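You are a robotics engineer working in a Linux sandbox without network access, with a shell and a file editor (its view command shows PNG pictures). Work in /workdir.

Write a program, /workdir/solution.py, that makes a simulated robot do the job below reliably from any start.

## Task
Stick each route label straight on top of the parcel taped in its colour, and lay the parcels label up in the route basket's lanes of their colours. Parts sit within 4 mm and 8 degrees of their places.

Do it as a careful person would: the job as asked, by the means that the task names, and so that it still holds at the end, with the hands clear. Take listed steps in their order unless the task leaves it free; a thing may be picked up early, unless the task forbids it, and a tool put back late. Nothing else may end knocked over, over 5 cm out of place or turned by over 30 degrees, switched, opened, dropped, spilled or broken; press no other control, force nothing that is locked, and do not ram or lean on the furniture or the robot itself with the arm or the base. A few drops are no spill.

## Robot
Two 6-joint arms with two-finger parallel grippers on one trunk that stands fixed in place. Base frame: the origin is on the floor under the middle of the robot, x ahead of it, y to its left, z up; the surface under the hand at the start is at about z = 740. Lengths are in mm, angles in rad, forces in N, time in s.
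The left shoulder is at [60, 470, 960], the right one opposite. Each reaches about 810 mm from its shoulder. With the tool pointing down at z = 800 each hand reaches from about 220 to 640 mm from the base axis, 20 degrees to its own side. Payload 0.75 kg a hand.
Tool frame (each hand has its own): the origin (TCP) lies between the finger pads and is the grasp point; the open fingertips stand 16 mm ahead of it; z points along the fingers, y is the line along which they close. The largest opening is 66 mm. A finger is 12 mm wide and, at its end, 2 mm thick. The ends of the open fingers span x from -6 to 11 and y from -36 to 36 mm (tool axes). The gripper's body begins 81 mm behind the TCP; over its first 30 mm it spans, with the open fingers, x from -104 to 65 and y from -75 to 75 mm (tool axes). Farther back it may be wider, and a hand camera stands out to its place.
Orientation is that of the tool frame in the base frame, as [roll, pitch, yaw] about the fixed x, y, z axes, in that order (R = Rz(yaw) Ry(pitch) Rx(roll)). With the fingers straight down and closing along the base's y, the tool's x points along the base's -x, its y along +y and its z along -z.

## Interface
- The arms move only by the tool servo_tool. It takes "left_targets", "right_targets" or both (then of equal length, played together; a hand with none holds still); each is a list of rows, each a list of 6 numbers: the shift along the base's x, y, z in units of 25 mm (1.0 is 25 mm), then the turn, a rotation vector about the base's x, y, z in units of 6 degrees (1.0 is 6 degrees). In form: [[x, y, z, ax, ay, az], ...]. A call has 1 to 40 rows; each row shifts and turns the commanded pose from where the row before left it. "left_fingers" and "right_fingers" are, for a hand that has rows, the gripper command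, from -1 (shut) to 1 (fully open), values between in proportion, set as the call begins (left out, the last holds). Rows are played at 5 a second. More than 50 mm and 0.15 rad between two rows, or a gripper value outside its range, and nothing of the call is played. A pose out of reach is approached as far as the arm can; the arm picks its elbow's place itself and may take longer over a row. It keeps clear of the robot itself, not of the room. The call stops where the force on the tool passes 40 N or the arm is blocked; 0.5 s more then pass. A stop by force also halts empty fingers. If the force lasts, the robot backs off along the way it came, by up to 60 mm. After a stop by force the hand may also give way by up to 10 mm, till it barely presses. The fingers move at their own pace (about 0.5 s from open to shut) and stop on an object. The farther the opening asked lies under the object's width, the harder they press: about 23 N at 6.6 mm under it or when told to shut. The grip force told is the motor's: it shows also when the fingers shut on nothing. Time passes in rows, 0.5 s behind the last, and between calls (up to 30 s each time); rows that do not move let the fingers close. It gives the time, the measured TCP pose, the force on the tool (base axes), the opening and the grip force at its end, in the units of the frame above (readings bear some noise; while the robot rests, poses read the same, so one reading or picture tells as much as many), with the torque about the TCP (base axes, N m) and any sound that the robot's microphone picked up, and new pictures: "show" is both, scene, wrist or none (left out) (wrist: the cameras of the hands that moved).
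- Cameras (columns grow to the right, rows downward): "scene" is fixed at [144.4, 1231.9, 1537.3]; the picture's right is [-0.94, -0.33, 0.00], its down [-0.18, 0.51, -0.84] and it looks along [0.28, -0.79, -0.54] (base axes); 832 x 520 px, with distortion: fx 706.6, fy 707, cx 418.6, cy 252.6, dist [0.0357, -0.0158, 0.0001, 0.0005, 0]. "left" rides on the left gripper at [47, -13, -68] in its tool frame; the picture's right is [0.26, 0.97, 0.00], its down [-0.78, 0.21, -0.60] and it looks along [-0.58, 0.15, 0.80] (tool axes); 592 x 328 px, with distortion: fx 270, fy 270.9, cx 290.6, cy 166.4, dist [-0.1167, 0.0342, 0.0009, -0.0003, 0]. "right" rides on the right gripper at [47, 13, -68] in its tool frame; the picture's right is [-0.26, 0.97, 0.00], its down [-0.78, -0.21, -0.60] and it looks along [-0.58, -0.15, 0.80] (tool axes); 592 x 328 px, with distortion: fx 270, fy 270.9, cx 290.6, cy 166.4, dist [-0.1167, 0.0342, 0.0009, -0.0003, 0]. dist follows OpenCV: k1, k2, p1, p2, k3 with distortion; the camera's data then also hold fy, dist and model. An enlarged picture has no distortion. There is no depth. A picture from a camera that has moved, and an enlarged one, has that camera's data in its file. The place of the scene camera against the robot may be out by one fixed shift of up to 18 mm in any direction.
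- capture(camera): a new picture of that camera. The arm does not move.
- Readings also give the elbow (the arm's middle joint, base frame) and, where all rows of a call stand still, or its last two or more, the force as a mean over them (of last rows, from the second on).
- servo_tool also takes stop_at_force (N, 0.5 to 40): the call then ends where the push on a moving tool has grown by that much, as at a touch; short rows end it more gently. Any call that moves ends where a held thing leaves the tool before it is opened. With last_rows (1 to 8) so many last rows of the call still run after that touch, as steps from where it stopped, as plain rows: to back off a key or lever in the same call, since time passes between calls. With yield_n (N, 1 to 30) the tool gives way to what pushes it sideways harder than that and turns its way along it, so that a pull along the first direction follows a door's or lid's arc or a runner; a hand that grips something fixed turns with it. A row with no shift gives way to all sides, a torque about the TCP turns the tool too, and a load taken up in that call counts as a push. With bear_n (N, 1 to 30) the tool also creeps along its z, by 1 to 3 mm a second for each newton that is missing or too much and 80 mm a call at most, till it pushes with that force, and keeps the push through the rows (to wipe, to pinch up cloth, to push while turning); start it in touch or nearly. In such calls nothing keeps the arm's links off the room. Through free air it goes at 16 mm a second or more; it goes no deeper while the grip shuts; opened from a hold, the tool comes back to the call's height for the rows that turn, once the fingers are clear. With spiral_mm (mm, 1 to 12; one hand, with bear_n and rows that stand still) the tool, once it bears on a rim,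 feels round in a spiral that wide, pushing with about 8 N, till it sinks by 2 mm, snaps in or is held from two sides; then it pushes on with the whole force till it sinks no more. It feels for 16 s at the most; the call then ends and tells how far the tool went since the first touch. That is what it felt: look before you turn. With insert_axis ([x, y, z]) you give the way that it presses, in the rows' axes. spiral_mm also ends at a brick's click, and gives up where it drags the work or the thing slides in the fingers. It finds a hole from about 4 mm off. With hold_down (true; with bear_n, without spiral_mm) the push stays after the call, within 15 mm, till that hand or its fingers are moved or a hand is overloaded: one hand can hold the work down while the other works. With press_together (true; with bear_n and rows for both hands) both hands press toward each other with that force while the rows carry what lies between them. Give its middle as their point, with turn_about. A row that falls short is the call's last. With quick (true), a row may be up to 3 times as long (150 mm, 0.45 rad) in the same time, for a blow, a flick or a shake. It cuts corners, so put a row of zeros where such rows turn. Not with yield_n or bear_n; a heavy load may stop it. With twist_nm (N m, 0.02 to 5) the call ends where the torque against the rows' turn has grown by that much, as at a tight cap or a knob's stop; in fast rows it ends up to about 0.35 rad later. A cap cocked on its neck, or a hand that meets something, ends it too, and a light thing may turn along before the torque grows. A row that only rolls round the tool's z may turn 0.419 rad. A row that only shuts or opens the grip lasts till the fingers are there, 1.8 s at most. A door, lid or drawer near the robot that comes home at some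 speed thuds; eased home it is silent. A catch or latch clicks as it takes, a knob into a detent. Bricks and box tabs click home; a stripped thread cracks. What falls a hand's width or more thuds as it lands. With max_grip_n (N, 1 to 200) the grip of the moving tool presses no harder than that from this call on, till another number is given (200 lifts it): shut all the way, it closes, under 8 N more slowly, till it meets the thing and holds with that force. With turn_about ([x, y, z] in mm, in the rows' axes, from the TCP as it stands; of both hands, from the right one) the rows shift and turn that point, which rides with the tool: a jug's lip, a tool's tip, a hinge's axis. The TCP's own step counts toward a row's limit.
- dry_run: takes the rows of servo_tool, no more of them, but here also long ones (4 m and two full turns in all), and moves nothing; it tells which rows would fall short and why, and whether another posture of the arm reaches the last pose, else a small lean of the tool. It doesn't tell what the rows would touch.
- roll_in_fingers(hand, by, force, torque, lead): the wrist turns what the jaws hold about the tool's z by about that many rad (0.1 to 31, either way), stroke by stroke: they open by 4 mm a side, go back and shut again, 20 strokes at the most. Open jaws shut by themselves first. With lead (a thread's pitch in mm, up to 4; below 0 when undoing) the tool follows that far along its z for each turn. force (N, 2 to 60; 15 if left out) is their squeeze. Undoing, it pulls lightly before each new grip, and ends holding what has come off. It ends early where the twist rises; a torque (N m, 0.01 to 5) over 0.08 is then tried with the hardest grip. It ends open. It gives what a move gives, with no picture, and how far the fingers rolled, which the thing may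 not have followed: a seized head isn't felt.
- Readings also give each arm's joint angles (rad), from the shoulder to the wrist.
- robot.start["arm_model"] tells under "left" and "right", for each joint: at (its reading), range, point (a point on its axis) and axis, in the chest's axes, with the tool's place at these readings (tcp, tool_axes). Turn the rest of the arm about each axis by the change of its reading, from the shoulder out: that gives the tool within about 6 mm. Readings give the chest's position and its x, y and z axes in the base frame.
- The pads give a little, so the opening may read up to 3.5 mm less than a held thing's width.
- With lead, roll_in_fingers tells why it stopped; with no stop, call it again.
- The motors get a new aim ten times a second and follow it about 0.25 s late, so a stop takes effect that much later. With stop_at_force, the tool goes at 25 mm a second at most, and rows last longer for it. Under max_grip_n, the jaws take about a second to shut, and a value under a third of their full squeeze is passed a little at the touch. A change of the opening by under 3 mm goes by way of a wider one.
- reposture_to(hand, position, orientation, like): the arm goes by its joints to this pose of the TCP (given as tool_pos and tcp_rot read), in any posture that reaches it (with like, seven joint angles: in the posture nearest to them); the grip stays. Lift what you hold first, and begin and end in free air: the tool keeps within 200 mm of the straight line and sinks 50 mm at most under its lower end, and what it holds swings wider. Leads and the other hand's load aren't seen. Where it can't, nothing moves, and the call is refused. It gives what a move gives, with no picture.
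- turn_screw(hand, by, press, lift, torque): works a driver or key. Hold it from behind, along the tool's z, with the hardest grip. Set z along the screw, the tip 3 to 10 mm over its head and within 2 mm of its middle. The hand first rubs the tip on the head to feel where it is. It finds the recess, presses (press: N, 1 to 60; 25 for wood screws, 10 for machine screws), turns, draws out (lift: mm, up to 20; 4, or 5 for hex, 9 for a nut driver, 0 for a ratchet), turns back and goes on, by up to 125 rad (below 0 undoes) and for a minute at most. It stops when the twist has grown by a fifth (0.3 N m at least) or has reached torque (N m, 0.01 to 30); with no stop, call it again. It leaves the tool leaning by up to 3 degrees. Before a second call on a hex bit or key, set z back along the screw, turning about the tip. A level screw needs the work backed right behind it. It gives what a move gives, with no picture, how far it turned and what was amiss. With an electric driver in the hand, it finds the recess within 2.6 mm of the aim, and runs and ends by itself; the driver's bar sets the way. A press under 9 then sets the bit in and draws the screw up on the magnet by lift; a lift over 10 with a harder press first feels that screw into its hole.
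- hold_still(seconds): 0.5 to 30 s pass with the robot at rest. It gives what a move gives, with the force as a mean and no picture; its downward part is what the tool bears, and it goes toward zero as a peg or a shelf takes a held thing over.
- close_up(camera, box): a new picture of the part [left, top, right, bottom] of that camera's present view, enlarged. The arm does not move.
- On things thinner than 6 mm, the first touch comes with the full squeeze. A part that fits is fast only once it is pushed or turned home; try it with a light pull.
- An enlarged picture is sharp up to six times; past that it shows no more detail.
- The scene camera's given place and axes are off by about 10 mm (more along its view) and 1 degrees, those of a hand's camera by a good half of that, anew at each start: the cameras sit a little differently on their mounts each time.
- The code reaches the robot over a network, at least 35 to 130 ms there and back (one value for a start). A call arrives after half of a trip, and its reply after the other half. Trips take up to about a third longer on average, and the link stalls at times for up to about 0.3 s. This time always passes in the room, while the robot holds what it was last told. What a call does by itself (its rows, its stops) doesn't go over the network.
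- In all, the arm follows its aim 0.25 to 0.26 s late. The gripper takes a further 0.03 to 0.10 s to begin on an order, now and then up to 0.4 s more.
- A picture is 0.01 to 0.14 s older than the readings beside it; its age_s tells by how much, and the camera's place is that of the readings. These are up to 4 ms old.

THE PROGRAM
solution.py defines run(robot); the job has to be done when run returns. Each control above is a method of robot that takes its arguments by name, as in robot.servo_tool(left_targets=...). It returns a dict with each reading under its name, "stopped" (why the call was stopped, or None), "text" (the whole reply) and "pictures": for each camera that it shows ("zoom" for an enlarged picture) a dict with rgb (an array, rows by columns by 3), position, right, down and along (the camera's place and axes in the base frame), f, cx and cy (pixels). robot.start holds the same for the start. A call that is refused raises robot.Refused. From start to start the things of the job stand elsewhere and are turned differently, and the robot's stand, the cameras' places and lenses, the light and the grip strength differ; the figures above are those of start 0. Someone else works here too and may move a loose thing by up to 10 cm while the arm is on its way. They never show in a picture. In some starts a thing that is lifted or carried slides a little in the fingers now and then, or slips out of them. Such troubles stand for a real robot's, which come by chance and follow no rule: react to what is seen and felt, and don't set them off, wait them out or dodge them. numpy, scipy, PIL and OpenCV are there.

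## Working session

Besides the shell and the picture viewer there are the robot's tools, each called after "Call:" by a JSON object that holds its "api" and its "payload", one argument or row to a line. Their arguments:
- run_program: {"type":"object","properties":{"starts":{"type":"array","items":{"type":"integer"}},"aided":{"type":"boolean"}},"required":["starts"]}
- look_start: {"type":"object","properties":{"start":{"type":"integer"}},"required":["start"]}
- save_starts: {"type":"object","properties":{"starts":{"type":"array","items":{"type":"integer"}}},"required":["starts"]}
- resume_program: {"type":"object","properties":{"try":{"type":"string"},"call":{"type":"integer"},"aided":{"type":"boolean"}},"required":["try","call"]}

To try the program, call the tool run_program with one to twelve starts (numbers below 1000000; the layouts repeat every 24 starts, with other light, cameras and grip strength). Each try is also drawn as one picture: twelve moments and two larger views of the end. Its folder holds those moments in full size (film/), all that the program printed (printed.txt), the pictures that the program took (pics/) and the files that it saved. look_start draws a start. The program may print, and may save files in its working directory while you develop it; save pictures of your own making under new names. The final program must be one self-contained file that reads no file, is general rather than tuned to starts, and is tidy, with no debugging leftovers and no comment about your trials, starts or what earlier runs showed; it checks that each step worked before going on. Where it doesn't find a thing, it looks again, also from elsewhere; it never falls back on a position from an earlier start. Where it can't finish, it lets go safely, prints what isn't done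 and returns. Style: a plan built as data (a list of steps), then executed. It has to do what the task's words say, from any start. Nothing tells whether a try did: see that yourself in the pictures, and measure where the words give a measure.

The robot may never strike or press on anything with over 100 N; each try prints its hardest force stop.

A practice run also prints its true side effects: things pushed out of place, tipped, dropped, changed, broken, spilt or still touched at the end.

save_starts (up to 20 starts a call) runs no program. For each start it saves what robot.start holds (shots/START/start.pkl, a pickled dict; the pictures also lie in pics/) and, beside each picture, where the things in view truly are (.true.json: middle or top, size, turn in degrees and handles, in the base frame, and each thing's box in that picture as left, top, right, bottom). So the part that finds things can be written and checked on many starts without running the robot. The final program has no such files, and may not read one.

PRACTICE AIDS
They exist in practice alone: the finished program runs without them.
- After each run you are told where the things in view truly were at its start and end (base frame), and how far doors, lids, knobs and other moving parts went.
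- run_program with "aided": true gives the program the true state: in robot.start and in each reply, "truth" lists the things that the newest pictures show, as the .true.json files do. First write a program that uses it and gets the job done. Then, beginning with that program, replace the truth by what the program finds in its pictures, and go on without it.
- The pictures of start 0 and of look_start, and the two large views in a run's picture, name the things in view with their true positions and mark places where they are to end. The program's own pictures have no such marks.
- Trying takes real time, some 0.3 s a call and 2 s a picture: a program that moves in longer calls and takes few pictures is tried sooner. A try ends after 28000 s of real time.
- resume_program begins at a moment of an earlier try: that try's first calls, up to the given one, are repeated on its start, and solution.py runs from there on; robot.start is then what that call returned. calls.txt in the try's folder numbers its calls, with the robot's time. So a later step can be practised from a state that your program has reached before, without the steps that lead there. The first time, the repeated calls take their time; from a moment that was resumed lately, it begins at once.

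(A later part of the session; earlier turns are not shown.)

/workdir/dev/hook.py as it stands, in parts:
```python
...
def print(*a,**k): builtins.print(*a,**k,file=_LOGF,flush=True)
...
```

Call:
{"api": "run_program", "payload": {
  "starts": [68,72,73,74,75,76,80,81,84,85,87,90]
}}

```text
start 68: the program ran to its end; ended at 966 s after 694 calls; force stops 0; side effects: none; picture: runs/043_start68/film.png
truly, at the start (base frame, mm): route basket middle [557.0, 293.0, 787.0], turned -95.0 degrees; red-taped parcel middle [328.0, 130.0, 765.0], turned -79.0 degrees; red route label middle [398.0, -52.0, 815.0], turned -84.0 degrees; yellow-taped parcel middle [360.0, 487.0, 761.0], turned 156.0 degrees; yellow route label middle [415.0, -234.0, 815.0], turned -84.0 degrees; green-taped parcel middle [314.0, 17.0, 768.0], turned 178.0 degrees; green route label middle [392.0, 9.0, 815.0], turned -84.0 degrees; purple-taped parcel middle [349.0, 226.0, 763.0], turned -104.0 degrees; purple route label middle [409.0, -173.0, 815.0], turned -84.0 degrees; orange-taped parcel middle [345.0, 359.0, 766.0], turned -100.0 degrees; orange route label middle [403.0, -112.0, 815.0], turned -84.0 degrees; label dispenser middle [438.0, -109.0, 777.0], turned -84.0 degrees
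truly, at the end (base frame, mm): route basket middle [557.0, 293.0, 787.0], turned -95.0 degrees; red-taped parcel middle [572.0, 440.0, 769.0], turned -95.0 degrees; red route label middle [572.0, 439.0, 794.0], turned -96.0 degrees; yellow-taped parcel middle [567.0, 368.0, 765.0], turned 85.0 degrees; yellow route label middle [566.0, 368.0, 786.0], turned -95.0 degrees; green-taped parcel middle [557.0, 295.0, 772.0], turned 84.0 degrees; green route label middle [557.0, 294.0, 800.0], turned -97.0 degrees; purple-taped parcel middle [551.0, 220.0, 767.0], turned 84.0 degrees; purple route label middle [551.0, 219.0, 790.0], turned -96.0 degrees; orange-taped parcel middle [543.0, 144.0, 770.0], turned 85.0 degrees; orange route label middle [542.0, 145.0, 797.0], turned -96.0 degrees; leaflet middle [794.0, 99.0, 873.0], turned -92.0 degrees; label dispenser middle [440.0, -109.0, 777.0], turned -84.0 degrees; track roller middle [525.0, -535.0, 762.0], turned 90.0 degrees; track roller middle [525.0, -578.0, 762.0], turned 90.0 degrees; brake roller middle [525.0, -615.0, 762.0], turned 90.0 degrees
truly, parts that move: brown folding box inner wall turns from 90 (shut) to 0 (open) degrees: -0 at the start, -0 to -0 on the way, -0 at the end; brown folding box wall top turns from 90 (shut) to 0 (open) degrees: -0 at the start, -0 to -0 on the way, -0 at the end
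wall 1576 red yel gre pur ora

start 72: the program ran to its end; ended at 929 s after 677 calls; force stops 0; side effects: none; picture: runs/043_start72/film.png
truly, at the start (base frame, mm): route basket middle [578.0, 290.0, 787.0], turned -79.0 degrees; red-taped parcel middle [313.0, 69.0, 765.0], turned 88.0 degrees; red route label middle [560.0, -49.0, 815.0], turned -102.0 degrees; yellow-taped parcel middle [311.0, 530.0, 761.0], turned 43.0 degrees; yellow route label middle [522.0, -228.0, 815.0], turned -102.0 degrees; green-taped parcel middle [366.0, -174.0, 768.0], turned -104.0 degrees; green route label middle [573.0, 11.0, 815.0], turned -102.0 degrees; purple-taped parcel middle [341.0, 264.0, 763.0], turned 124.0 degrees; purple route label middle [535.0, -168.0, 815.0], turned -102.0 degrees; orange-taped parcel middle [344.0, 396.0, 766.0], turned -75.0 degrees; orange route label middle [548.0, -108.0, 815.0], turned -102.0 degrees; label dispenser middle [582.0, -115.0, 777.0], turned -102.0 degrees
truly, at the end (base frame, mm): route basket middle [578.0, 290.0, 787.0], turned -79.0 degrees; red-taped parcel middle [550.0, 436.0, 769.0], turned -79.0 degrees; red route label middle [550.0, 436.0, 794.0], turned -79.0 degrees; yellow-taped parcel middle [563.0, 364.0, 765.0], turned -79.0 degrees; yellow route label middle [563.0, 363.0, 787.0], turned -79.0 degrees; green-taped parcel middle [579.0, 291.0, 772.0], turned 101.0 degrees; green route label middle [579.0, 291.0, 800.0], turned -79.0 degrees; purple-taped parcel middle [592.0, 219.0, 767.0], turned 101.0 degrees; purple route label middle [593.0, 217.0, 790.0], turned -79.0 degrees; orange-taped parcel middle [607.0, 146.0, 770.0], turned -79.0 degrees; orange route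 label middle [607.0, 146.0, 797.0], turned -79.0 degrees; leaflet middle [807.0, 213.0, 873.0], turned -90.0 degrees; label dispenser middle [583.0, -115.0, 777.0], turned -102.0 degrees; track roller middle [525.0, -535.0, 762.0], turned 90.0 degrees; track roller middle [525.0, -578.0, 762.0], turned 90.0 degrees; brake roller middle [525.0, -615.0, 762.0], turned 90.0 degrees
truly, parts that move: brown folding box inner wall turns from 90 (shut) to 0 (open) degrees: -0 at the start, -0 to -0 on the way, -0 at the end; brown folding box wall top turns from 90 (shut) to 0 (open) degrees: -0 at the start, -0 to -0 on the way, -0 at the end; brown folding box front wall turns from 90 (shut) to 0 (open) degrees: -0 at the start, -0 to -0 on the way, -0 at the end; brown folding box left front ear turns from 90 (shut) to 0 (open) degrees: -0 at the start, -0 to -0 on the way, -0 at the end
wall 1560 red yel gre pur ora

start 73: the program ran to its end; ended at 873 s after 671 calls; force stops 0; side effects: none; picture: runs/043_start73/film.png
truly, at the start (base frame, mm): route basket middle [527.0, 318.0, 787.0], turned -96.0 degrees; red-taped parcel middle [314.0, 186.0, 765.0], turned -110.0 degrees; red route label middle [491.0, -69.0, 815.0], turned -82.0 degrees; yellow-taped parcel middle [323.0, 559.0, 761.0], turned -48.0 degrees; yellow route label middle [518.0, -250.0, 815.0], turned -82.0 degrees; green-taped parcel middle [367.0, 1.0, 768.0], turned -130.0 degrees; green route label middle [483.0, -8.0, 815.0], turned -82.0 degrees; purple-taped parcel middle [320.0, 295.0, 763.0], turned -70.0 degrees; purple route label middle [509.0, -189.0, 815.0], turned -82.0 degrees; orange-taped parcel middle [316.0, 402.0, 766.0], turned -70.0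 degrees; orange route label middle [500.0, -129.0, 815.0], turned -82.0 degrees; label dispenser middle [535.0, -124.0, 777.0], turned -82.0 degrees
truly, at the end (base frame, mm): route basket middle [527.0, 318.0, 787.0], turned -96.0 degrees; red-taped parcel middle [543.0, 466.0, 769.0], turned 84.0 degrees; red route label middle [542.0, 466.0, 794.0], turned -95.0 degrees; yellow-taped parcel middle [537.0, 392.0, 765.0], turned -97.0 degrees; yellow route label middle [536.0, 391.0, 786.0], turned -96.0 degrees; green-taped parcel middle [529.0, 317.0, 772.0], turned 84.0 degrees; green route label middle [529.0, 317.0, 800.0], turned -96.0 degrees; purple-taped parcel middle [520.0, 244.0, 767.0], turned -96.0 degrees; purple route label middle [518.0, 245.0, 790.0], turned -96.0 degrees; orange-taped parcel middle [512.0, 171.0, 770.0], turned -97.0 degrees; orange route label middle [509.0, 171.0, 797.0], turned -97.0 degrees; leaflet middle [788.0, 239.0, 873.0], turned -86.0 degrees; label dispenser middle [537.0, -123.0, 777.0], turned -82.0 degrees; track roller middle [525.0, -535.0, 762.0], turned 90.0 degrees; track roller middle [525.0, -578.0, 762.0], turned 90.0 degrees; plaster box middle [505.0, 680.0, 751.0], turned 5.0 degrees
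truly, parts that move: brown folding box inner wall turns from 90 (shut) to 0 (open) degrees: -0 at the start, -0 to -0 on the way, -0 at the end; brown folding box wall top turns from 90 (shut) to 0 (open) degrees: -0 at the start, -0 to -0 on the way, -0 at the end; brown folding box left front ear turns from 90 (shut) to 0 (open) degrees: -0 at the start, -0 to -0 on the way, -0 at the end; brown folding box front wall turns from 90 (shut) to 0 (open) degrees: -0 at the start, -0 to -0 on the way, -0 at the end
wall 1412 red yel gre pur ora

start 74: the program ran to its end; ended at 993 s after 735 calls; force stops 0; side effects: none; picture: runs/043_start74/film.png
truly, at the start (base frame, mm): route basket middle [561.0, 411.0, 787.0], turned 99.0 degrees; red-taped parcel middle [320.0, 277.0, 765.0], turned -62.0 degrees; red route label middle [520.0, -29.0, 815.0], turned -97.0 degrees; yellow-taped parcel middle [350.0, 611.0, 761.0], turned -23.0 degrees; yellow route label middle [499.0, -211.0, 815.0], turned -97.0 degrees; green-taped parcel middle [358.0, 72.0, 768.0], turned 112.0 degrees; green route label middle [527.0, 32.0, 815.0], turned -97.0 degrees; purple-taped parcel middle [542.0, 134.0, 763.0], turned -83.0 degrees; purple route label middle [506.0, -150.0, 815.0], turned -97.0 degrees; orange-taped parcel middle [375.0, 434.0, 766.0], turned 85.0 degrees; orange route label middle [513.0, -89.0, 815.0], turned -97.0 degrees; label dispenser middle [548.0, -94.0, 777.0], turned -97.0 degrees
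truly, at the end (base frame, mm): route basket middle [561.0, 411.0, 787.0], turned 99.0 degrees; red-taped parcel middle [584.0, 266.0, 769.0], turned 99.0 degrees; red route label middle [586.0, 268.0, 794.0], turned 99.0 degrees; yellow-taped parcel middle [572.0, 338.0, 765.0], turned 99.0 degrees; yellow route label middle [572.0, 338.0, 786.0], turned 99.0 degrees; green-taped parcel middle [561.0, 411.0, 772.0], turned -81.0 degrees; green route label middle [562.0, 411.0, 800.0], turned 100.0 degrees; purple-taped parcel middle [550.0, 485.0, 767.0], turned 99.0 degrees; purple route label middle [550.0, 486.0, 791.0], turned 99.0 degrees; orange-taped parcel middle [538.0, 557.0, 770.0], turned 99.0 degrees; orange route label middle [539.0, 559.0, 797.0], turned 99.0 degrees; plaster box middle [505.0, 730.0, 751.0], turned 5.0 degrees; hand cream box middle [355.0, 730.0, 753.0], turned -4.0 degrees; track roller middle [525.0, -485.0, 762.0], turned 90.0 degrees; label dispenser middle [550.0, -93.0, 777.0], turned -97.0 degrees; track roller middle [525.0, -528.0, 762.0], turned 90.0 degrees
truly, parts that move: brown folding box inner wall turns from 90 (shut) to 0 (open) degrees: -0 at the start, -0 to -0 on the way, -0 at the end; brown folding box wall top turns from 90 (shut) to 0 (open) degrees: -0 at the start, -0 to -0 on the way, -0 at the end; brown folding box left front ear turns from 90 (shut) to 0 (open) degrees: -0 at the start, -0 to -0 on the way, -0 at the end
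fetch ('green',) L6: the left hand was held up on its way
fetch ('orange',) L136: the left hand was held up on its way
wall 1591 red yel gre pur ora

start 75: the program ran to its end; ended at 951 s after 712 calls; force stops 0; side effects: none; picture: runs/043_start75/film.png
truly, at the start (base frame, mm): route basket middle [527.0, 320.0, 787.0], turned -82.0 degrees; red-taped parcel middle [344.0, 17.0, 765.0], turned -123.0 degrees; red route label middle [469.0, -34.0, 815.0], turned -87.0 degrees; yellow-taped parcel middle [336.0, 549.0, 761.0], turned 6.0 degrees; yellow route label middle [477.0, -217.0, 815.0], turned -87.0 degrees; green-taped parcel middle [367.0, -155.0, 768.0], turned -17.0 degrees; green route label middle [466.0, 27.0, 815.0], turned -87.0 degrees; purple-taped parcel middle [361.0, 333.0, 763.0], turned -168.0 degrees; purple route label middle [474.0, -156.0, 815.0], turned -87.0 degrees; orange-taped parcel middle [353.0, 196.0, 766.0], turned -150.0 degrees; orange route label middle [472.0, -95.0, 815.0], turned -87.0 degrees; label dispenser middle [507.0, -94.0, 777.0], turned -87.0 degrees
truly, at the end (base frame, mm): route basket middle [527.0, 320.0, 787.0], turned -82.0 degrees; red-taped parcel middle [507.0, 467.0, 769.0], turned 97.0 degrees; red route label middle [507.0, 466.0, 794.0], turned -82.0 degrees; yellow-taped parcel middle [518.0, 394.0, 765.0], turned -82.0 degrees; yellow route label middle [518.0, 392.0, 786.0], turned -82.0 degrees; green-taped parcel middle [528.0, 321.0, 772.0], turned -82.0 degrees; green route label middle [527.0, 322.0, 800.0], turned -82.0 degrees; purple-taped parcel middle [537.0, 247.0, 767.0], turned 98.0 degrees; purple route label middle [537.0, 247.0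, 790.0], turned -82.0 degrees; orange-taped parcel middle [547.0, 174.0, 770.0], turned 98.0 degrees; orange route label middle [547.0, 173.0, 797.0], turned -82.0 degrees; leaflet middle [771.0, 263.0, 873.0], turned -94.0 degrees; label dispenser middle [507.0, -93.0, 777.0], turned -88.0 degrees; track roller middle [525.0, -535.0, 762.0], turned 90.0 degrees; track roller middle [525.0, -578.0, 762.0], turned 90.0 degrees; plaster box middle [505.0, 680.0, 751.0], turned 5.0 degrees
truly, parts that move: brown folding box inner wall turns from 90 (shut) to 0 (open) degrees: -0 at the start, -0 to -0 on the way, -0 at the end; brown folding box wall top turns from 90 (shut) to 0 (open) degrees: -0 at the start, -0 to -0 on the way, -0 at the end; brown folding box left front ear turns from 90 (shut) to 0 (open) degrees: -0 at the start, -0 to -0 on the way, -0 at the end
stick ('purple',) L84: the purple parcel is no longer under its label
wall 1573 red yel gre pur ora

start 76: the program ran to its end; ended at 962 s after 715 calls; force stops 0; side effects: none; picture: runs/043_start76/film.png
truly, at the start (base frame, mm): route basket middle [559.0, 297.0, 787.0], turned 71.0 degrees; red-taped parcel middle [427.0, -5.0, 765.0], turned 95.0 degrees; red route label middle [560.0, -72.0, 815.0], turned -82.0 degrees; yellow-taped parcel middle [330.0, 439.0, 761.0], turned 143.0 degrees; yellow route label middle [585.0, -253.0, 815.0], turned -82.0 degrees; green-taped parcel middle [379.0, -200.0, 768.0], turned -84.0 degrees; green route label middle [552.0, -11.0, 815.0], turned -82.0 degrees; purple-taped parcel middle [318.0, 137.0, 763.0], turned -69.0 degrees; purple route label middle [577.0, -193.0, 815.0], turned -82.0 degrees; orange-taped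 parcel middle [335.0, 269.0, 766.0], turned -102.0 degrees; orange route label middle [569.0, -132.0, 815.0], turned -82.0 degrees; label dispenser middle [603.0, -128.0, 777.0], turned -82.0 degrees
truly, at the end (base frame, mm): route basket middle [559.0, 297.0, 787.0], turned 71.0 degrees; red-taped parcel middle [511.0, 157.0, 769.0], turned -109.0 degrees; red route label middle [512.0, 158.0, 794.0], turned 71.0 degrees; yellow-taped parcel middle [535.0, 228.0, 765.0], turned -109.0 degrees; yellow route label middle [535.0, 228.0, 786.0], turned 71.0 degrees; green-taped parcel middle [560.0, 296.0, 772.0], turned 71.0 degrees; green route label middle [561.0, 296.0, 800.0], turned 71.0 degrees; purple-taped parcel middle [584.0, 367.0, 767.0], turned 71.0 degrees; purple route label middle [585.0, 367.0, 790.0], turned 71.0 degrees; orange-taped parcel middle [609.0, 438.0, 770.0], turned -109.0 degrees; orange route label middle [610.0, 439.0, 797.0], turned 70.0 degrees; leaflet middle [816.0, 98.0, 873.0], turned -91.0 degrees; plaster box middle [505.0, 580.0, 751.0], turned 5.0 degrees; label dispenser middle [604.0, -127.0, 777.0], turned -82.0 degrees; hand cream box middle [355.0, 580.0, 753.0], turned -5.0 degrees; track roller middle [525.0, -635.0, 762.0], turned 90.0 degrees
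truly, parts that move: brown folding box front wall turns from 90 (shut) to 0 (open) degrees: -0 at the start, -0 to -0 on the way, -0 at the end; brown folding box inner wall turns from 90 (shut) to 0 (open) degrees: -0 at the start, -0 to -0 on the way, -0 at the end; brown folding box wall top turns from 90 (shut) to 0 (open) degrees: -0 at the start, -0 to -0 on the way, -0 at the end; brown folding box left front ear turns from 90 (shut) to 0 (open) degrees: -0 at the start, -0 to -0 on the way, -0 at the end; brown folding box right front ear turns from 90 (shut) to 0 (open) degrees: -0 at the start, -0 to -0 on the way, -0 at the end
wall 1586 red yel gre pur ora

start 80: the program ran to its end; ended at 911 s after 681 calls; force stops 0; side effects: none; picture: runs/043_start80/film.png
truly, at the start (base frame, mm): route basket middle [571.0, 201.0, 787.0], turned -95.0 degrees; red-taped parcel middle [392.0, 76.0, 765.0], turned -72.0 degrees; red route label middle [538.0, -163.0, 815.0], turned -92.0 degrees; yellow-taped parcel middle [407.0, 449.0, 761.0], turned 22.0 degrees; yellow route label middle [533.0, -346.0, 815.0], turned -92.0 degrees; green-taped parcel middle [427.0, -85.0, 768.0], turned -9.0 degrees; green route label middle [540.0, -102.0, 815.0], turned -92.0 degrees; purple-taped parcel middle [397.0, 182.0, 763.0], turned -89.0 degrees; purple route label middle [534.0, -285.0, 815.0], turned -92.0 degrees; orange-taped parcel middle [324.0, 268.0, 766.0], turned -93.0 degrees; orange route label middle [536.0, -224.0, 815.0], turned -92.0 degrees; label dispenser middle [571.0, -225.0, 777.0], turned -92.0 degrees; track roller middle [525.0, -635.0, 762.0], turned 90.0 degrees; track roller middle [525.0, -678.0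, 762.0], turned 90.0 degrees; brake roller middle [525.0, -715.0, 762.0], turned 90.0 degrees
truly, at the end (base frame, mm): route basket middle [571.0, 201.0, 787.0], turned -95.0 degrees; red-taped parcel middle [585.0, 348.0, 769.0], turned -95.0 degrees; red route label middle [584.0, 347.0, 794.0], turned -94.0 degrees; yellow-taped parcel middle [579.0, 274.0, 765.0], turned -95.0 degrees; yellow route label middle [578.0, 275.0, 786.0], turned -95.0 degrees; green-taped parcel middle [572.0, 200.0, 772.0], turned -95.0 degrees; green route label middle [571.0, 201.0, 800.0], turned -95.0 degrees; purple-taped parcel middle [565.0, 128.0, 767.0], turned -95.0 degrees; purple route label middle [563.0, 128.0, 790.0], turned -95.0 degrees; orange-taped parcel middle [558.0, 53.0, 770.0], turned 85.0 degrees; orange route label middle [558.0, 54.0, 797.0], turned -95.0 degrees; leaflet middle [800.0, 36.0, 873.0], turned -89.0 degrees; label dispenser middle [574.0, -225.0, 777.0], turned -92.0 degrees; plaster box middle [505.0, 580.0, 751.0], turned 5.0 degrees; track roller middle [525.0, -635.0, 762.0], turned 90.0 degrees
truly, parts that move: brown folding box inner wall turns from 90 (shut) to 0 (open) degrees: -0 at the start, -0 to -0 on the way, -0 at the end; brown folding box wall top turns from 90 (shut) to 0 (open) degrees: -0 at the start, -0 to -0 on the way, -0 at the end; brown folding box front wall turns from 90 (shut) to 0 (open) degrees: -0 at the start, -0 to -0 on the way, -0 at the end; brown folding box left front ear turns from 90 (shut) to 0 (open) degrees: -0 at the start, -0 to -0 on the way, -0 at the end
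fetch ('red',) L6: the red has been moved
wall 1523 red yel gre pur ora

start 81: the program ran to its end; ended at 1043 s after 735 calls; force stops 0; side effects: none; picture: runs/043_start81/film.png
truly, at the start (base frame, mm): route basket middle [608.0, 366.0, 787.0], turned -107.0 degrees; red-taped parcel middle [383.0, -20.0, 765.0], turned 3.0 degrees; red route label middle [517.0, -18.0, 815.0], turned -107.0 degrees; yellow-taped parcel middle [425.0, 573.0, 761.0], turned -6.0 degrees; yellow route label middle [463.0, -192.0, 815.0], turned -107.0 degrees; green-taped parcel middle [346.0, 166.0, 768.0], turned 31.0 degrees; green route label middle [535.0, 41.0, 815.0], turned -107.0 degrees; purple-taped parcel middle [420.0, 306.0, 763.0], turned 11.0 degrees; purple route label middle [481.0, -134.0, 815.0], turned -107.0 degrees; orange-taped parcel middle [387.0, 431.0, 766.0], turned -107.0 degrees; orange route label middle [499.0, -76.0, 815.0], turned -107.0 degrees; label dispenser middle [532.0, -86.0, 777.0], turned -107.0 degrees
truly, at the end (base frame, mm): route basket middle [608.0, 366.0, 787.0], turned -107.0 degrees; red-taped parcel middle [650.0, 508.0, 769.0], turned -106.0 degrees; red route label middle [649.0, 509.0, 794.0], turned -106.0 degrees; yellow-taped parcel middle [630.0, 436.0, 765.0], turned -106.0 degrees; yellow route label middle [631.0, 437.0, 786.0], turned 74.0 degrees; green-taped parcel middle [608.0, 366.0, 772.0], turned -107.0 degrees; green route label middle [607.0, 368.0, 800.0], turned -106.0 degrees; purple-taped parcel middle [586.0, 295.0, 767.0], turned 74.0 degrees; purple route label middle [587.0, 295.0, 790.0], turned 74.0 degrees; orange-taped parcel middle [567.0, 224.0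, 770.0], turned 73.0 degrees; orange route label middle [567.0, 224.0, 797.0], turned -106.0 degrees; leaflet middle [869.0, 250.0, 873.0], turned -90.0 degrees; label dispenser middle [533.0, -86.0, 777.0], turned -107.0 degrees; track roller middle [575.0, -485.0, 762.0], turned 90.0 degrees; track roller middle [575.0, -528.0, 762.0], turned 90.0 degrees; brake roller middle [575.0, -565.0, 762.0], turned 90.0 degrees
truly, parts that move: brown folding box left front ear turns from 90 (shut) to 0 (open) degrees: -0 at the start, -0 to -0 on the way, -0 at the end; brown folding box inner wall turns from 90 (shut) to 0 (open) degrees: -0 at the start, -0 to -0 on the way, -0 at the end; brown folding box wall top turns from 90 (shut) to 0 (open) degrees: -0 at the start, -0 to -0 on the way, -0 at the end; brown folding box front wall turns from 90 (shut) to 0 (open) degrees: -0 at the start, -0 to -0 on the way, -0 at the end
file ('red',) L69: the red parcel slipped out
wall 1675 red yel gre pur ora

start 84: the program ran to its end; ended at 961 s after 709 calls; force stops 0; side effects: none; picture: runs/043_start84/film.png
truly, at the start (base frame, mm): route basket middle [530.0, 306.0, 787.0], turned 91.0 degrees; red-taped parcel middle [315.0, 132.0, 765.0], turned -62.0 degrees; red route label middle [497.0, -31.0, 815.0], turned -94.0 degrees; yellow-taped parcel middle [278.0, 445.0, 761.0], turned -84.0 degrees; yellow route label middle [483.0, -213.0, 815.0], turned -94.0 degrees; green-taped parcel middle [343.0, -44.0, 768.0], turned -96.0 degrees; green route label middle [501.0, 30.0, 815.0], turned -94.0 degrees; purple-taped parcel middle [358.0, 236.0, 763.0], turned -93.0 degrees; purple route label middle [487.0, -152.0,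 815.0], turned -94.0 degrees; orange-taped parcel middle [358.0, 346.0, 766.0], turned -71.0 degrees; orange route label middle [492.0, -92.0, 815.0], turned -94.0 degrees; label dispenser middle [527.0, -94.0, 777.0], turned -94.0 degrees
truly, at the end (base frame, mm): route basket middle [530.0, 306.0, 787.0], turned 91.0 degrees; red-taped parcel middle [531.0, 158.0, 769.0], turned 90.0 degrees; red route label middle [532.0, 159.0, 794.0], turned 90.0 degrees; yellow-taped parcel middle [531.0, 233.0, 765.0], turned 91.0 degrees; yellow route label middle [531.0, 234.0, 786.0], turned 91.0 degrees; green-taped parcel middle [530.0, 306.0, 772.0], turned -89.0 degrees; green route label middle [531.0, 307.0, 800.0], turned 91.0 degrees; purple-taped parcel middle [529.0, 380.0, 767.0], turned -89.0 degrees; purple route label middle [530.0, 380.0, 790.0], turned 91.0 degrees; orange-taped parcel middle [530.0, 455.0, 770.0], turned 91.0 degrees; orange route label middle [530.0, 455.0, 797.0], turned 91.0 degrees; leaflet middle [749.0, 166.0, 873.0], turned -89.0 degrees; label dispenser middle [527.0, -94.0, 777.0], turned -94.0 degrees; track roller middle [475.0, -585.0, 762.0], turned 90.0 degrees; plaster box middle [455.0, 630.0, 751.0], turned 5.0 degrees; track roller middle [475.0, -628.0, 762.0], turned 90.0 degrees
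truly, parts that move: brown folding box front wall turns from 90 (shut) to 0 (open) degrees: -0 at the start, -0 to -0 on the way, -0 at the end; brown folding box wall top turns from 90 (shut) to 0 (open) degrees: -0 at the start, -0 to -0 on the way, -0 at the end; brown folding box inner wall turns from 90 (shut) to 0 (open) degrees: -0 at the start, -0 to -0 on the way, -0 at the end; brown folding box right front ear turns from 90 (shut) to 0 (open) degrees: -0 at the start, -0 to -0 on the way, -0 at the end
wall 1519 red yel gre pur ora

start 85: the program ran to its end; ended at 895 s after 683 calls; force stops 0; side effects: none; picture: runs/043_start85/film.png
truly, at the start (base frame, mm): route basket middle [570.0, 196.0, 787.0], turned -90.0 degrees; red-taped parcel middle [363.0, 71.0, 765.0], turned 151.0 degrees; red route label middle [551.0, -132.0, 815.0], turned -88.0 degrees; yellow-taped parcel middle [453.0, 484.0, 761.0], turned -87.0 degrees; yellow route label middle [557.0, -315.0, 815.0], turned -88.0 degrees; green-taped parcel middle [369.0, -257.0, 768.0], turned 115.0 degrees; green route label middle [549.0, -71.0, 815.0], turned -88.0 degrees; purple-taped parcel middle [341.0, 229.0, 763.0], turned -80.0 degrees; purple route label middle [555.0, -254.0, 815.0], turned -88.0 degrees; orange-taped parcel middle [365.0, 318.0, 766.0], turned 85.0 degrees; orange route label middle [553.0, -193.0, 815.0], turned -88.0 degrees; label dispenser middle [588.0, -192.0, 777.0], turned -88.0 degrees
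truly, at the end (base frame, mm): route basket middle [570.0, 196.0, 787.0], turned -90.0 degrees; red-taped parcel middle [571.0, 343.0, 769.0], turned 90.0 degrees; red route label middle [570.0, 344.0, 794.0], turned -89.0 degrees; yellow-taped parcel middle [571.0, 269.0, 765.0], turned -90.0 degrees; yellow route label middle [570.0, 270.0, 786.0], turned -90.0 degrees; green-taped parcel middle [572.0, 197.0, 772.0], turned 90.0 degrees; green route label middle [570.0, 196.0, 800.0], turned -91.0 degrees; purple-taped parcel middle [569.0, 122.0, 767.0], turned -90.0 degrees; purple route label middle [569.0, 123.0, 790.0], turned -90.0 degrees; orange-taped parcel middle [571.0, 48.0, 770.0], turned -90.0 degrees; orange route label middle [570.0, 47.0, 797.0], turned -90.0 degrees; leaflet middle [797.0, 233.0, 873.0], turned -95.0 degrees; label dispenser middle [590.0, -191.0, 777.0], turned -88.0 degrees; track roller middle [525.0, -585.0, 762.0], turned 90.0 degrees; track roller middle [525.0, -628.0, 762.0], turned 90.0 degrees
truly, parts that move: brown folding box inner wall turns from 90 (shut) to 0 (open) degrees: -0 at the start, -0 to -0 on the way, -0 at the end; brown folding box wall top turns from 90 (shut) to 0 (open) degrees: -0 at the start, -0 to -0 on the way, -0 at the end; brown folding box front wall turns from 90 (shut) to 0 (open) degrees: -0 at the start, -0 to -0 on the way, -0 at the end
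wall 1457 red yel gre pur ora

start 87: the program ran to its end; ended at 937 s after 720 calls; force stops 0; side effects: none; picture: runs/043_start87/film.png
truly, at the start (base frame, mm): route basket middle [621.0, 358.0, 787.0], turned -105.0 degrees; red-taped parcel middle [387.0, 197.0, 765.0], turned -15.0 degrees; red route label middle [481.0, 17.0, 815.0], turned -99.0 degrees; yellow-taped parcel middle [456.0, 637.0, 761.0], turned 73.0 degrees; yellow route label middle [453.0, -164.0, 815.0], turned -99.0 degrees; green-taped parcel middle [380.0, 20.0, 768.0], turned -169.0 degrees; green route label middle [490.0, 77.0, 815.0], turned -99.0 degrees; purple-taped parcel middle [322.0, 489.0, 763.0], turned -176.0 degrees; purple route label middle [462.0, -104.0, 815.0], turned -99.0 degrees; orange-taped parcel middle [407.0, 412.0, 766.0], turned -5.0 degrees; orange route label middle [472.0, -43.0, 815.0], turned -99.0 degrees; label dispenser middle [506.0, -49.0, 777.0], turned -99.0 degrees
truly, at the end (base frame, mm): route basket middle [621.0, 358.0, 787.0], turned -105.0 degrees; red-taped parcel middle [659.0, 501.0, 769.0], turned -105.0 degrees; red route label middle [659.0, 501.0, 794.0], turned -105.0 degrees; yellow-taped parcel middle [639.0, 430.0, 765.0], turned -105.0 degrees; yellow route label middle [638.0, 430.0, 786.0], turned -106.0 degrees; green-taped parcel middle [621.0, 358.0, 772.0], turned 75.0 degrees; green route label middle [620.0, 357.0, 800.0], turned -105.0 degrees; purple-taped parcel middle [602.0, 286.0, 767.0], turned 75.0 degrees; purple route label middle [601.0, 287.0, 790.0], turned -105.0 degrees; orange-taped parcel middle [586.0, 214.0, 770.0], turned -105.0 degrees; orange route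 label middle [585.0, 214.0, 797.0], turned -105.0 degrees; leaflet middle [867.0, 244.0, 873.0], turned -90.0 degrees; label dispenser middle [507.0, -49.0, 777.0], turned -99.0 degrees; track roller middle [575.0, -485.0, 762.0], turned 90.0 degrees; track roller middle [575.0, -528.0, 762.0], turned 90.0 degrees; brake roller middle [575.0, -565.0, 762.0], turned 90.0 degrees
truly, parts that move: brown folding box inner wall turns from 90 (shut) to 0 (open) degrees: -0 at the start, -0 to -0 on the way, -0 at the end; brown folding box left front ear turns from 90 (shut) to 0 (open) degrees: -0 at the start, -0 to -0 on the way, -0 at the end
stick ('red',) L18: the red has been moved
file ('red',) L41: the left camera does not see the basket where it was
wall 1556 red yel gre pur ora

start 90: the program ran to its end; ended at 1035 s after 781 calls; force stops 0; side effects: none; picture: runs/043_start90/film.png
truly, at the start (base frame, mm): route basket middle [535.0, 256.0, 787.0], turned -92.0 degrees; red-taped parcel middle [343.0, 90.0, 765.0], turned -116.0 degrees; red route label middle [491.0, -118.0, 815.0], turned -89.0 degrees; yellow-taped parcel middle [302.0, 404.0, 761.0], turned -11.0 degrees; yellow route label middle [494.0, -301.0, 815.0], turned -89.0 degrees; green-taped parcel middle [334.0, -62.0, 768.0], turned -58.0 degrees; green route label middle [489.0, -57.0, 815.0], turned -89.0 degrees; purple-taped parcel middle [315.0, 274.0, 763.0], turned -98.0 degrees; purple route label middle [493.0, -240.0, 815.0], turned -89.0 degrees; orange-taped parcel middle [399.0, 423.0, 766.0], turned -179.0 degrees; orange route label middle [492.0, -179.0, 815.0], turned -89.0 degrees; label dispenser middle [527.0, -178.0, 777.0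], turned -89.0 degrees
truly, at the end (base frame, mm): route basket middle [535.0, 256.0, 787.0], turned -92.0 degrees; red-taped parcel middle [541.0, 405.0, 769.0], turned 88.0 degrees; red route label middle [541.0, 404.0, 794.0], turned -92.0 degrees; yellow-taped parcel middle [539.0, 331.0, 765.0], turned -92.0 degrees; yellow route label middle [537.0, 330.0, 786.0], turned -92.0 degrees; green-taped parcel middle [536.0, 258.0, 772.0], turned -92.0 degrees; green route label middle [535.0, 259.0, 800.0], turned -92.0 degrees; purple-taped parcel middle [532.0, 182.0, 767.0], turned 88.0 degrees; purple route label middle [532.0, 183.0, 790.0], turned -92.0 degrees; orange-taped parcel middle [529.0, 107.0, 770.0], turned 88.0 degrees; orange route label middle [528.0, 108.0, 797.0], turned -92.0 degrees; leaflet middle [739.0, 112.0, 873.0], turned -90.0 degrees; label dispenser middle [529.0, -178.0, 777.0], turned -89.0 degrees; track roller middle [525.0, -585.0, 762.0], turned 90.0 degrees; plaster box middle [505.0, 630.0, 751.0], turned 5.0 degrees; track roller middle [525.0, -628.0, 762.0], turned 90.0 degrees
truly, parts that move: brown folding box inner wall turns from 90 (shut) to 0 (open) degrees: -0 at the start, -0 to -0 on the way, -0 at the end; brown folding box wall top turns from 90 (shut) to 0 (open) degrees: -0 at the start, -0 to -0 on the way, -0 at the end
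fetch ('red',) L7: the red parcel slipped out
fetch ('red',) L11: the left hand was held up on its way
stick ('purple',) L88: the purple parcel is no longer under its label
fetch ('green',) L154: the green parcel slipped out
fetch ('green',) L158: the right hand was held up on its way
wall 1655 red yel gre pur ora
```

```bash
cd /workdir; cat > dev/meas.py <<'P'
"stdin: per start one line: start; basket x y yaw; then 5 x (parcel x y z yaw label x y z yaw)"
import sys,numpy as np
H=dict(red=50,yel=42,gre=56,pur=46,ora=53)
w=lambda a:(a+90)%180-90
for l in sys.stdin:
    if not l.strip(): continue
    v=np.array(l.replace(';',' ').split(),float); s,b,r=int(v[0]),v[1:4],v[4:].reshape(5,8)
    a=np.radians(b[2]+90); ex=np.array([np.cos(a),np.sin(a)]); ey=np.array([-np.sin(a),np.cos(a)])
    out=[];wl=wp=wa=0
    for k,(c,p) in enumerate(zip(H,r)):
        d=p[:2]-b[:2]-ey*(2-k)*74; dl=np.hypot(*(p[4:6]-p[:2])); dz=p[6]-p[2]-H[c]/2; z=p[2]-H[c]/2-744
        wl=max(wl,dl); wp=max(wp,np.hypot(*d)); wa=max(wa,abs(w(p[7]-p[3])),abs(w(p[3]-b[2])))
        out.append(f'{c} L{dl:.1f}/{dz:+.1f} P{d@ex:+.1f},{d@ey:+.1f},{z:+.1f}')
    print(s,f'label<={wl:.1f} lane<={wp:.1f} turn<={wa:.0f} |',' '.join(out))
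P
python3 dev/meas.py <<'E'
68; 557 293 -95; 572 440 769 -95 572 439 794 -96; 567 368 765 85 566 368 786 -95; 557 295 772 84 557 294 800 -97; 551 220 767 84 551 219 790 -96; 543 144 770 85 542 145 797 -96
72; 578 290 -79; 550 436 769 -79 550 436 794 -79; 563 364 765 -79 563 363 787 -79; 579 291 772 101 579 291 800 -79; 592 219 767 101 593 217 790 -79; 607 146 770 -79 607 146 797 -79
73; 527 318 -96; 543 466 769 84 542 466 794 -95; 537 392 765 -97 536 391 786 -96; 529 317 772 84 529 317 800 -96; 520 244 767 -96 518 245 790 -96; 512 171 770 -97 509 171 797 -97
74; 561 411 99; 584 266 769 99 586 268 794 99; 572 338 765 99 572 338 786 99; 561 411 772 -81 562 411 800 100; 550 485 767 99 550 486 791 99; 538 557 770 99 539 559 797 99
75; 527 320 -82; 507 467 769 97 507 466 794 -82; 518 394 765 -82 518 392 786 -82; 528 321 772 -82 527 322 800 -82; 537 247 767 98 537 247 790 -82; 547 174 770 98 547 173 797 -82
76; 559 297 71; 511 157 769 -109 512 158 794 71; 535 228 765 -109 535 228 786 71; 560 296 772 71 561 296 800 71; 584 367 767 71 585 367 790 71; 609 438 770 -109 610 439 797 70
80; 571 201 -95; 585 348 769 -95 584 347 794 -94; 579 274 765 -95 578 275 786 -95; 572 200 772 -95 571 201 800 -95; 565 128 767 -95 563 128 790 -95; 558 53 770 85 558 54 797 -95
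81; 608 366 -107; 650 508 769 -106 649 509 794 -106; 630 436 765 -106 631 437 786 74; 608 366 772 -107 607 368 800 -106; 586 295 767 74 587 295 790 74; 567 224 770 73 567 224 797 -106
84; 530 306 91; 531 158 769 90 532 159 794 90; 531 233 765 91 531 234 786 91; 530 306 772 -89 531 307 800 91; 529 380 767 -89 530 380 790 91; 530 455 770 91 530 455 797 91
85; 570 196 -90; 571 343 769 90 570 344 794 -89; 571 269 765 -90 570 270 786 -90; 572 197 772 90 570 196 800 -91; 569 122 767 -90 569 123 790 -90; 571 48 770 -90 570 47 797 -90
87; 621 358 -105; 659 501 769 -105 659 501 794 -105; 639 430 765 -105 638 430 786 -106; 621 358 772 75 620 357 800 -105; 602 286 767 75 601 287 790 -105; 586 214 770 -105 585 214 797 -105
90; 535 256 -92; 541 405 769 88 541 404 794 -92; 539 331 765 -92 537 330 786 -92; 536 258 772 -92 535 259 800 -92; 532 182 767 88 532 183 790 -92; 529 107 770 88 528 108 797 -92
E
for s in 74 90; do echo == $s; grep -n -A1 HELD runs/043_start$s/log.txt | cut -c1-700; done
```

```text
68 label<=1.4 lane<=3.8 turn<=1 | red L1.0/+0.0 P+2.1,-0.3,+0.0 yel L1.0/+0.0 P+3.4,+1.6,+0.0 gre L1.0/+0.0 P-0.2,+2.0,+0.0 pur L1.0/+0.0 P+0.4,+0.8,+0.0 ora L1.4/+0.5 P-1.0,-1.7,-0.5
72 label<=2.2 lane<=1.6 turn<=0 | red L0.0/+0.0 P+0.4,+0.7,+0.0 yel L1.0/+1.0 P-0.6,+1.5,+0.0 gre L0.0/+0.0 P+1.2,+0.8,+0.0 pur L2.2/+0.0 P+0.2,+1.6,+0.0 ora L0.0/+0.5 P+1.0,+1.1,-0.5
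73 label<=3.0 lane<=2.3 turn<=1 | red L1.0/+0.0 P+0.4,+0.9,+0.0 yel L1.4/+0.0 P+2.2,+0.6,+0.0 gre L0.0/+0.0 P+2.1,-0.8,+0.0 pur L2.2/+0.0 P+0.8,-0.3,+0.0 ora L3.0/+0.5 P+0.4,+0.2,-0.5
74 label<=2.8 lane<=1.2 turn<=1 | red L2.8/+0.0 P-0.0,-1.2,+0.0 yel L0.0/+0.0 P+0.6,-0.2,+0.0 gre L1.0/+0.0 P+0.0,+0.0,+0.0 pur L1.0/+1.0 P-0.7,-0.8,+0.0 ora L2.2/+0.5 P-0.1,+0.2,-0.5
75 label<=2.0 lane<=1.5 turn<=1 | red L1.0/+0.0 P+0.7,+0.4,+0.0 yel L2.0/+0.0 P+1.4,+0.5,+0.0 gre L1.4/+0.0 P+1.1,+0.9,+0.0 pur L0.0/+0.0 P-0.3,+0.3,+0.0 ora L1.0/+0.5 P-0.5,+0.6,-0.5
76 label<=1.4 lane<=2.1 turn<=1 | red L1.4/+0.0 P-0.2,-0.0,+0.0 yel L0.0/+0.0 P+0.2,-0.9,+0.0 gre L1.0/+0.0 P-1.3,+0.6,+0.0 pur L1.0/+0.0 P-0.8,-0.3,+0.0 ora L1.4/+0.5 P-1.4,-1.6,-0.5
80 label<=2.0 lane<=1.7 turn<=1 | red L1.4/+0.0 P+1.1,-0.3,+0.0 yel L1.4/+0.0 P+1.6,-0.6,+0.0 gre L1.4/+0.0 P+1.1,-0.9,+0.0 pur L2.0/+0.0 P+0.4,+0.8,+0.0 ora L1.0/+0.5 P-0.1,-0.6,-0.5
81 label<=2.2 lane<=2.3 turn<=1 | red L1.4/+0.0 P-1.4,+0.1,+0.0 yel L1.4/+0.0 P+0.6,-0.6,+0.0 gre L2.2/+0.0 P+0.0,+0.0,+0.0 pur L1.0/+0.0 P-0.3,-0.3,+0.0 ora L0.0/+0.5 P+2.3,+0.2,-0.5
84 label<=1.4 lane<=2.8 turn<=1 | red L1.4/+0.0 P+1.6,-0.0,+0.0 yel L1.0/+0.0 P+0.3,-1.0,+0.0 gre L1.4/+0.0 P+0.0,+0.0,+0.0 pur L1.0/+0.0 P-0.3,-0.0,+0.0 ora L0.0/+0.5 P-2.6,-1.0,-0.5
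85 label<=2.2 lane<=2.2 turn<=1 | red L1.4/+0.0 P+1.0,-1.0,+0.0 yel L1.4/+0.0 P+1.0,-1.0,+0.0 gre L2.2/+0.0 P+2.0,+1.0,+0.0 pur L1.0/+0.0 P-1.0,+0.0,+0.0 ora L1.4/+0.5 P+1.0,+0.0,-0.5
87 label<=1.4 lane<=3.5 turn<=1 | red L0.0/+0.0 P-0.3,-0.0,+0.0 yel L1.0/+0.0 P-1.2,+0.2,+0.0 gre L1.4/+0.0 P+0.0,+0.0,+0.0 pur L1.4/+0.0 P+0.3,-0.5,+0.0 ora L1.0/+0.5 P+3.5,-0.2,-0.5
90 label<=2.2 lane<=2.2 turn<=0 | red L1.0/+0.0 P+0.8,+1.1,+0.0 yel L2.2/+0.0 P+1.4,+1.1,+0.0 gre L1.4/+0.0 P+0.9,+2.0,+0.0 pur L1.0/+0.0 P-0.4,-0.1,+0.0 ora L1.4/+0.5 P-0.8,-1.1,-0.5
== 74
14:      HELD [ 0.8 -0.2  0.6  0.1  0.1 -0.1] [0.955, 0.557, 0.0, 1.503, -0.01, 1.058, 2.271] time: 69.9
15-left_tool_pos: [338.1, 80.1, 842.8]
--
268:      HELD [  17.5 -247.6   28.7    0.9   -1.2 -104.5] [0.358, 0.248, 0.0, 2.107, 0.03, 0.771, -0.447] time: 778.3
269-left_tool_pos: [383.6, 344.7, 824.7]
== 90
24:      HELD [  3.   -2.9 -10.5  -0.9  -0.5  -0.1] [0.845, 0.424, 0.0, 1.67, -0.031, 1.026, 1.559] time: 99.7
25-left_tool_pos: [357.2, 143.1, 859.0]
--
305:      HELD [ 8.7 55.  34.4  0.9  0.1 35.7] [0.983, 0.679, 0.0, 1.365, 0.01, 1.126, 0.356] time: 837.5
306-left_tool_pos: [335.1, 400.7, 1001.4]
```

View /workdir/runs/043_start90/film.png

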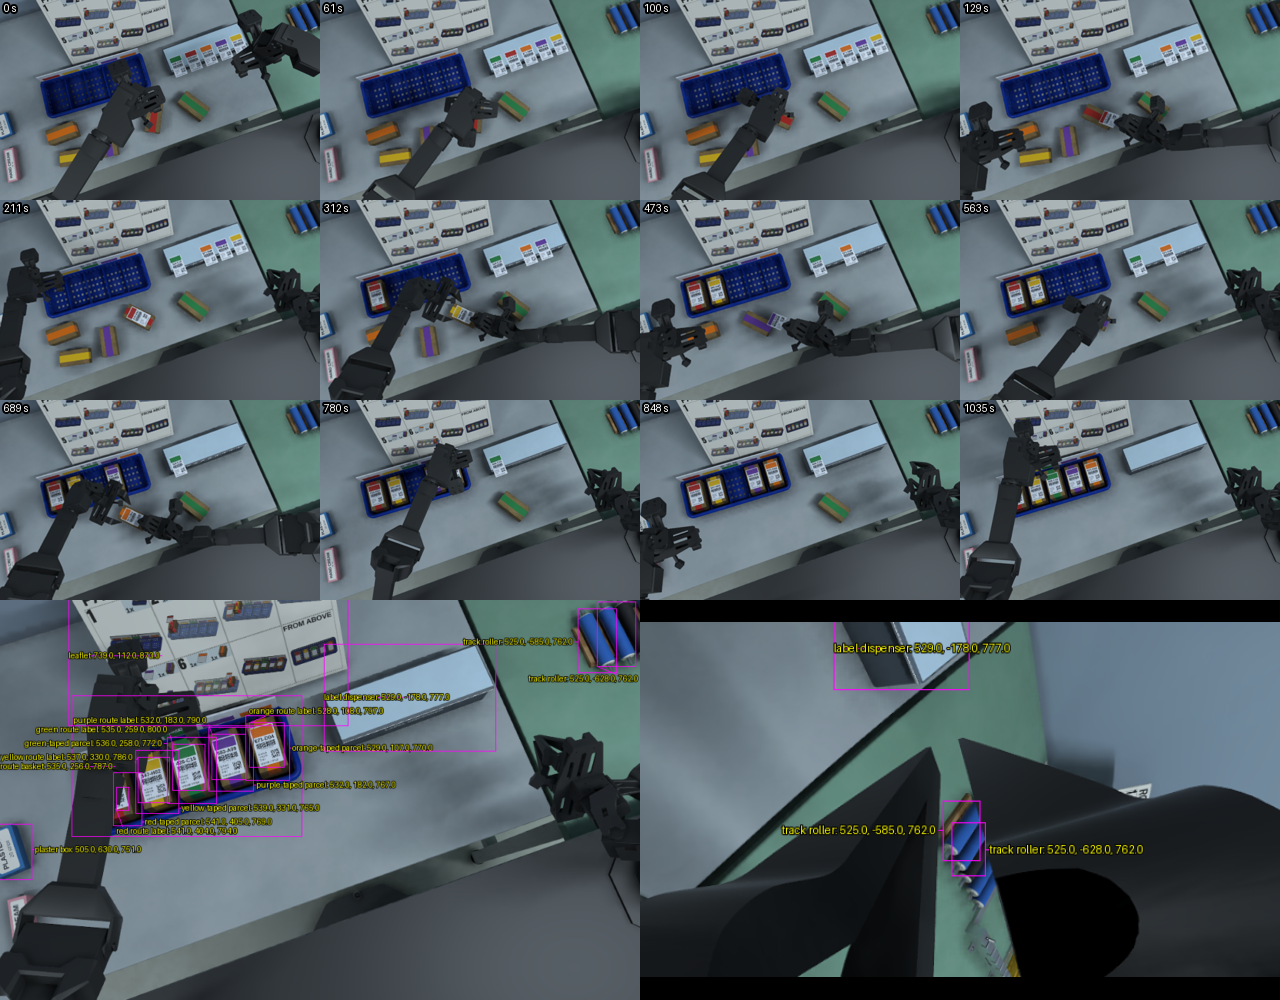

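```bash
cd /workdir; sed -n 8,40p runs/043_start74/log.txt | cut -c1-330; echo ......; sed -n 262,292p runs/043_start74/log.txt | cut -c1-330
```

```text
== fetch green t 20.2 c 10 wall 137
 L4 c11 scene missed [] err [-3.8  0.7 17.6  0.4 -0.1 -0. ] bas:220/236~0.95 red:16/16~1.00 yel:111/111~1.00 ora:120/125~0.94 dis:80/88~0.90
 L5 c15 left missed [] err [ 0.   0.   0.8  0.5  1.2 -0.2] red:41/58~0.63 gre:103/103~1.00 pur:123/123~1.00
 L6 c18 left missed [] err [-0.1 -0.  -0.5  0.8  1.2 -0. ] red:20/26~0.67 gre:92/92~1.00 pur:123/123~1.00
      settle 1.8 [ 0.6  1.3 31.3 -0.2] -> [ 0.6  1.3 31.3 -0.2] 0 F [5.4, -7.6, -2.2]
   [stop] 26 stopped in row 1 (left hand): the held thing left the tool; the commanded pose is now the measured one
      HELD [ 0.8 -0.2  0.6  0.1  0.1 -0.1] [0.955, 0.557, 0.0, 1.503, -0.01, 1.058, 2.271] time: 69.9
left_tool_pos: [338.1, 80.1, 842.8]
left_tcp_rot: [-3.117, -0.009, -1.829]
left_wrist_force: [-0.4, 1.4, 0.0]
left_ft_torque: [-0.05, -0.07, 0.05]
left_width: 0.0
left_grip_force: 23.8
left_joint angles: [0.955, 0.557, 0.0, 1.503, -0.01, 1.058, 2.271]
left_elbow: [180.9, 299.1, 1183.2]
right_tool_pos: [59.4, -778.3, 1020.3]
right_tcp_rot: [-3.138, 0.009, 1.567]
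right_wrist_force: [0.1, -1.2, 0.8]
right_ft_torque: [0.1, -0.03, 0.03]
right_width: 65.9
right_grip_force: 0.0
right_joint angles: [-1.569, -0.162, 0.0, 1.885, -0.003, 1.41, 0.003]
right_elbow: [60.0, -480.0, 1266.1]
left joints allow a turn about the tool's z of: [5.236, -0.698]
chest position: [0.0, 0.0, 960.0]
chest axe
!! fetch green Trouble('the left hand was held up on its way') 
== recover t 69.9 c 26 wall 179
 L7 c33 scene missed [] err [-6.9  3.4 19.4  0.5 -0.1 -0.1] bas:240/256~0.99 red:122/122~1.00 yel:111/111~1.00 gre:139/139~1.00 ora:120/125~0.96
== fetch green t 78.5 c 33 wall 188
 L8 c34 scene missed [] err [-6.9  3.6 20.7  0.5 -0.  -0.1] bas:240/256~0.99 red:122/122~1.00 yel:111/111~1.00 gre:139/139~1.00 ora:120/125~0.96
== peel green t 78.5 c 34 wall 194
 L9 c39 right missed [] err [-8.4 -1.6  4.2 -1.3 -0.8  0. ] dis:153/175~0.88 gre:52/52~1.00
......
== fetch orange t 758.2 c 554 wall 1237
 L134 c555 scene missed [] err [-5.6  2.9 17.9  0.4  0.   0. ] bas:110/137~0.68 red:90/99~0.96 yel:75/100~0.71 gre:106/113~0.91 pur:96/106~0.79 ora:119/125~0.94 dis:29/35~0.83
 L135 c561 left missed [] err [-1.9 -0.8  0.8  0.3  1.5 -0.2] bas:30/39~0.77 yel:32/33~0.88 gre:69/69~1.00 pur:47/55~0.55 ora:98/98~1.00
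 L136 c564 left missed [] err [-2.6 -1.3  0.2  0.9  1.3 -0. ] ora:89/89~1.00
      settle 2.0 [-0.2 -1.  30.9  0.4] -> [-0.2 -1.  30.9  0.4] 0 F [-4.3, -1.1, 2.0]
   [stop] 568 stopped in row 10 (left hand): the held thing left the tool; the commanded pose is now the measured one
      HELD [  17.5 -247.6   28.7    0.9   -1.2 -104.5] [0.358, 0.248, 0.0, 2.107, 0.03, 0.771, -0.447] time: 778.3
left_tool_pos: [383.6, 344.7, 824.7]
left_tcp_rot: [-3.128, 0.023, 2.36]
left_wrist_force: [5.5, -1.9, -1.1]
left_ft_torque: [0.03, 0.08, -0.05]
left_width: 0.0
left_grip_force: 24.2
left_joint angles: [0.358, 0.248, 0.0, 2.107, 0.03, 0.771, -0.447]
left_elbow: [183.1, 424.1, 1236.0]
right_tool_pos: [336.5, -302.2, 954.8]
right_tcp_rot: [2.227, -0.042, 1.489]
right_wrist_force: [0.6, 0.2, -0.6]
right_ft_torque: [0.03, 0.04, 0.01]
right_width: 8.4
right_grip_force: 0.1
right_joint angles: [0.977, -0.267, 0.0, 2.519, 1.88, -0.792, 0.415]
right_elbow: [48.0, -488.0, 1265.0]
left joints allow a turn about the tool's z of: [2.618, -3.491]
chest position: [0.0, 0.0, 960.0]
chest axes: 
!! fetch orange Trouble('the left hand was held up on its way') 
== recover t 778.3 c 568 wall 1266
 L137 c574 scene missed [] err [-4.9  2.7 16.5  0.3  0.   0.1] bas:107/126~0.76 red:75/79~0.99 yel:67/100~0.57 gre:108/113~0.97 pur:97/106~0.79 ora:125/125~1.00
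== fetch orange t 783.6 c 574 wall 1274
 L138 c575 scene missed [] err [-4.8  2.9 16.6  0.3  0.1  0.1] bas:107/126~0.76 red:75/79~0.99 yel:67/100~0.57 gre:108/113~0.97 pur:98/106~0.79 ora:125/125~1.00
```

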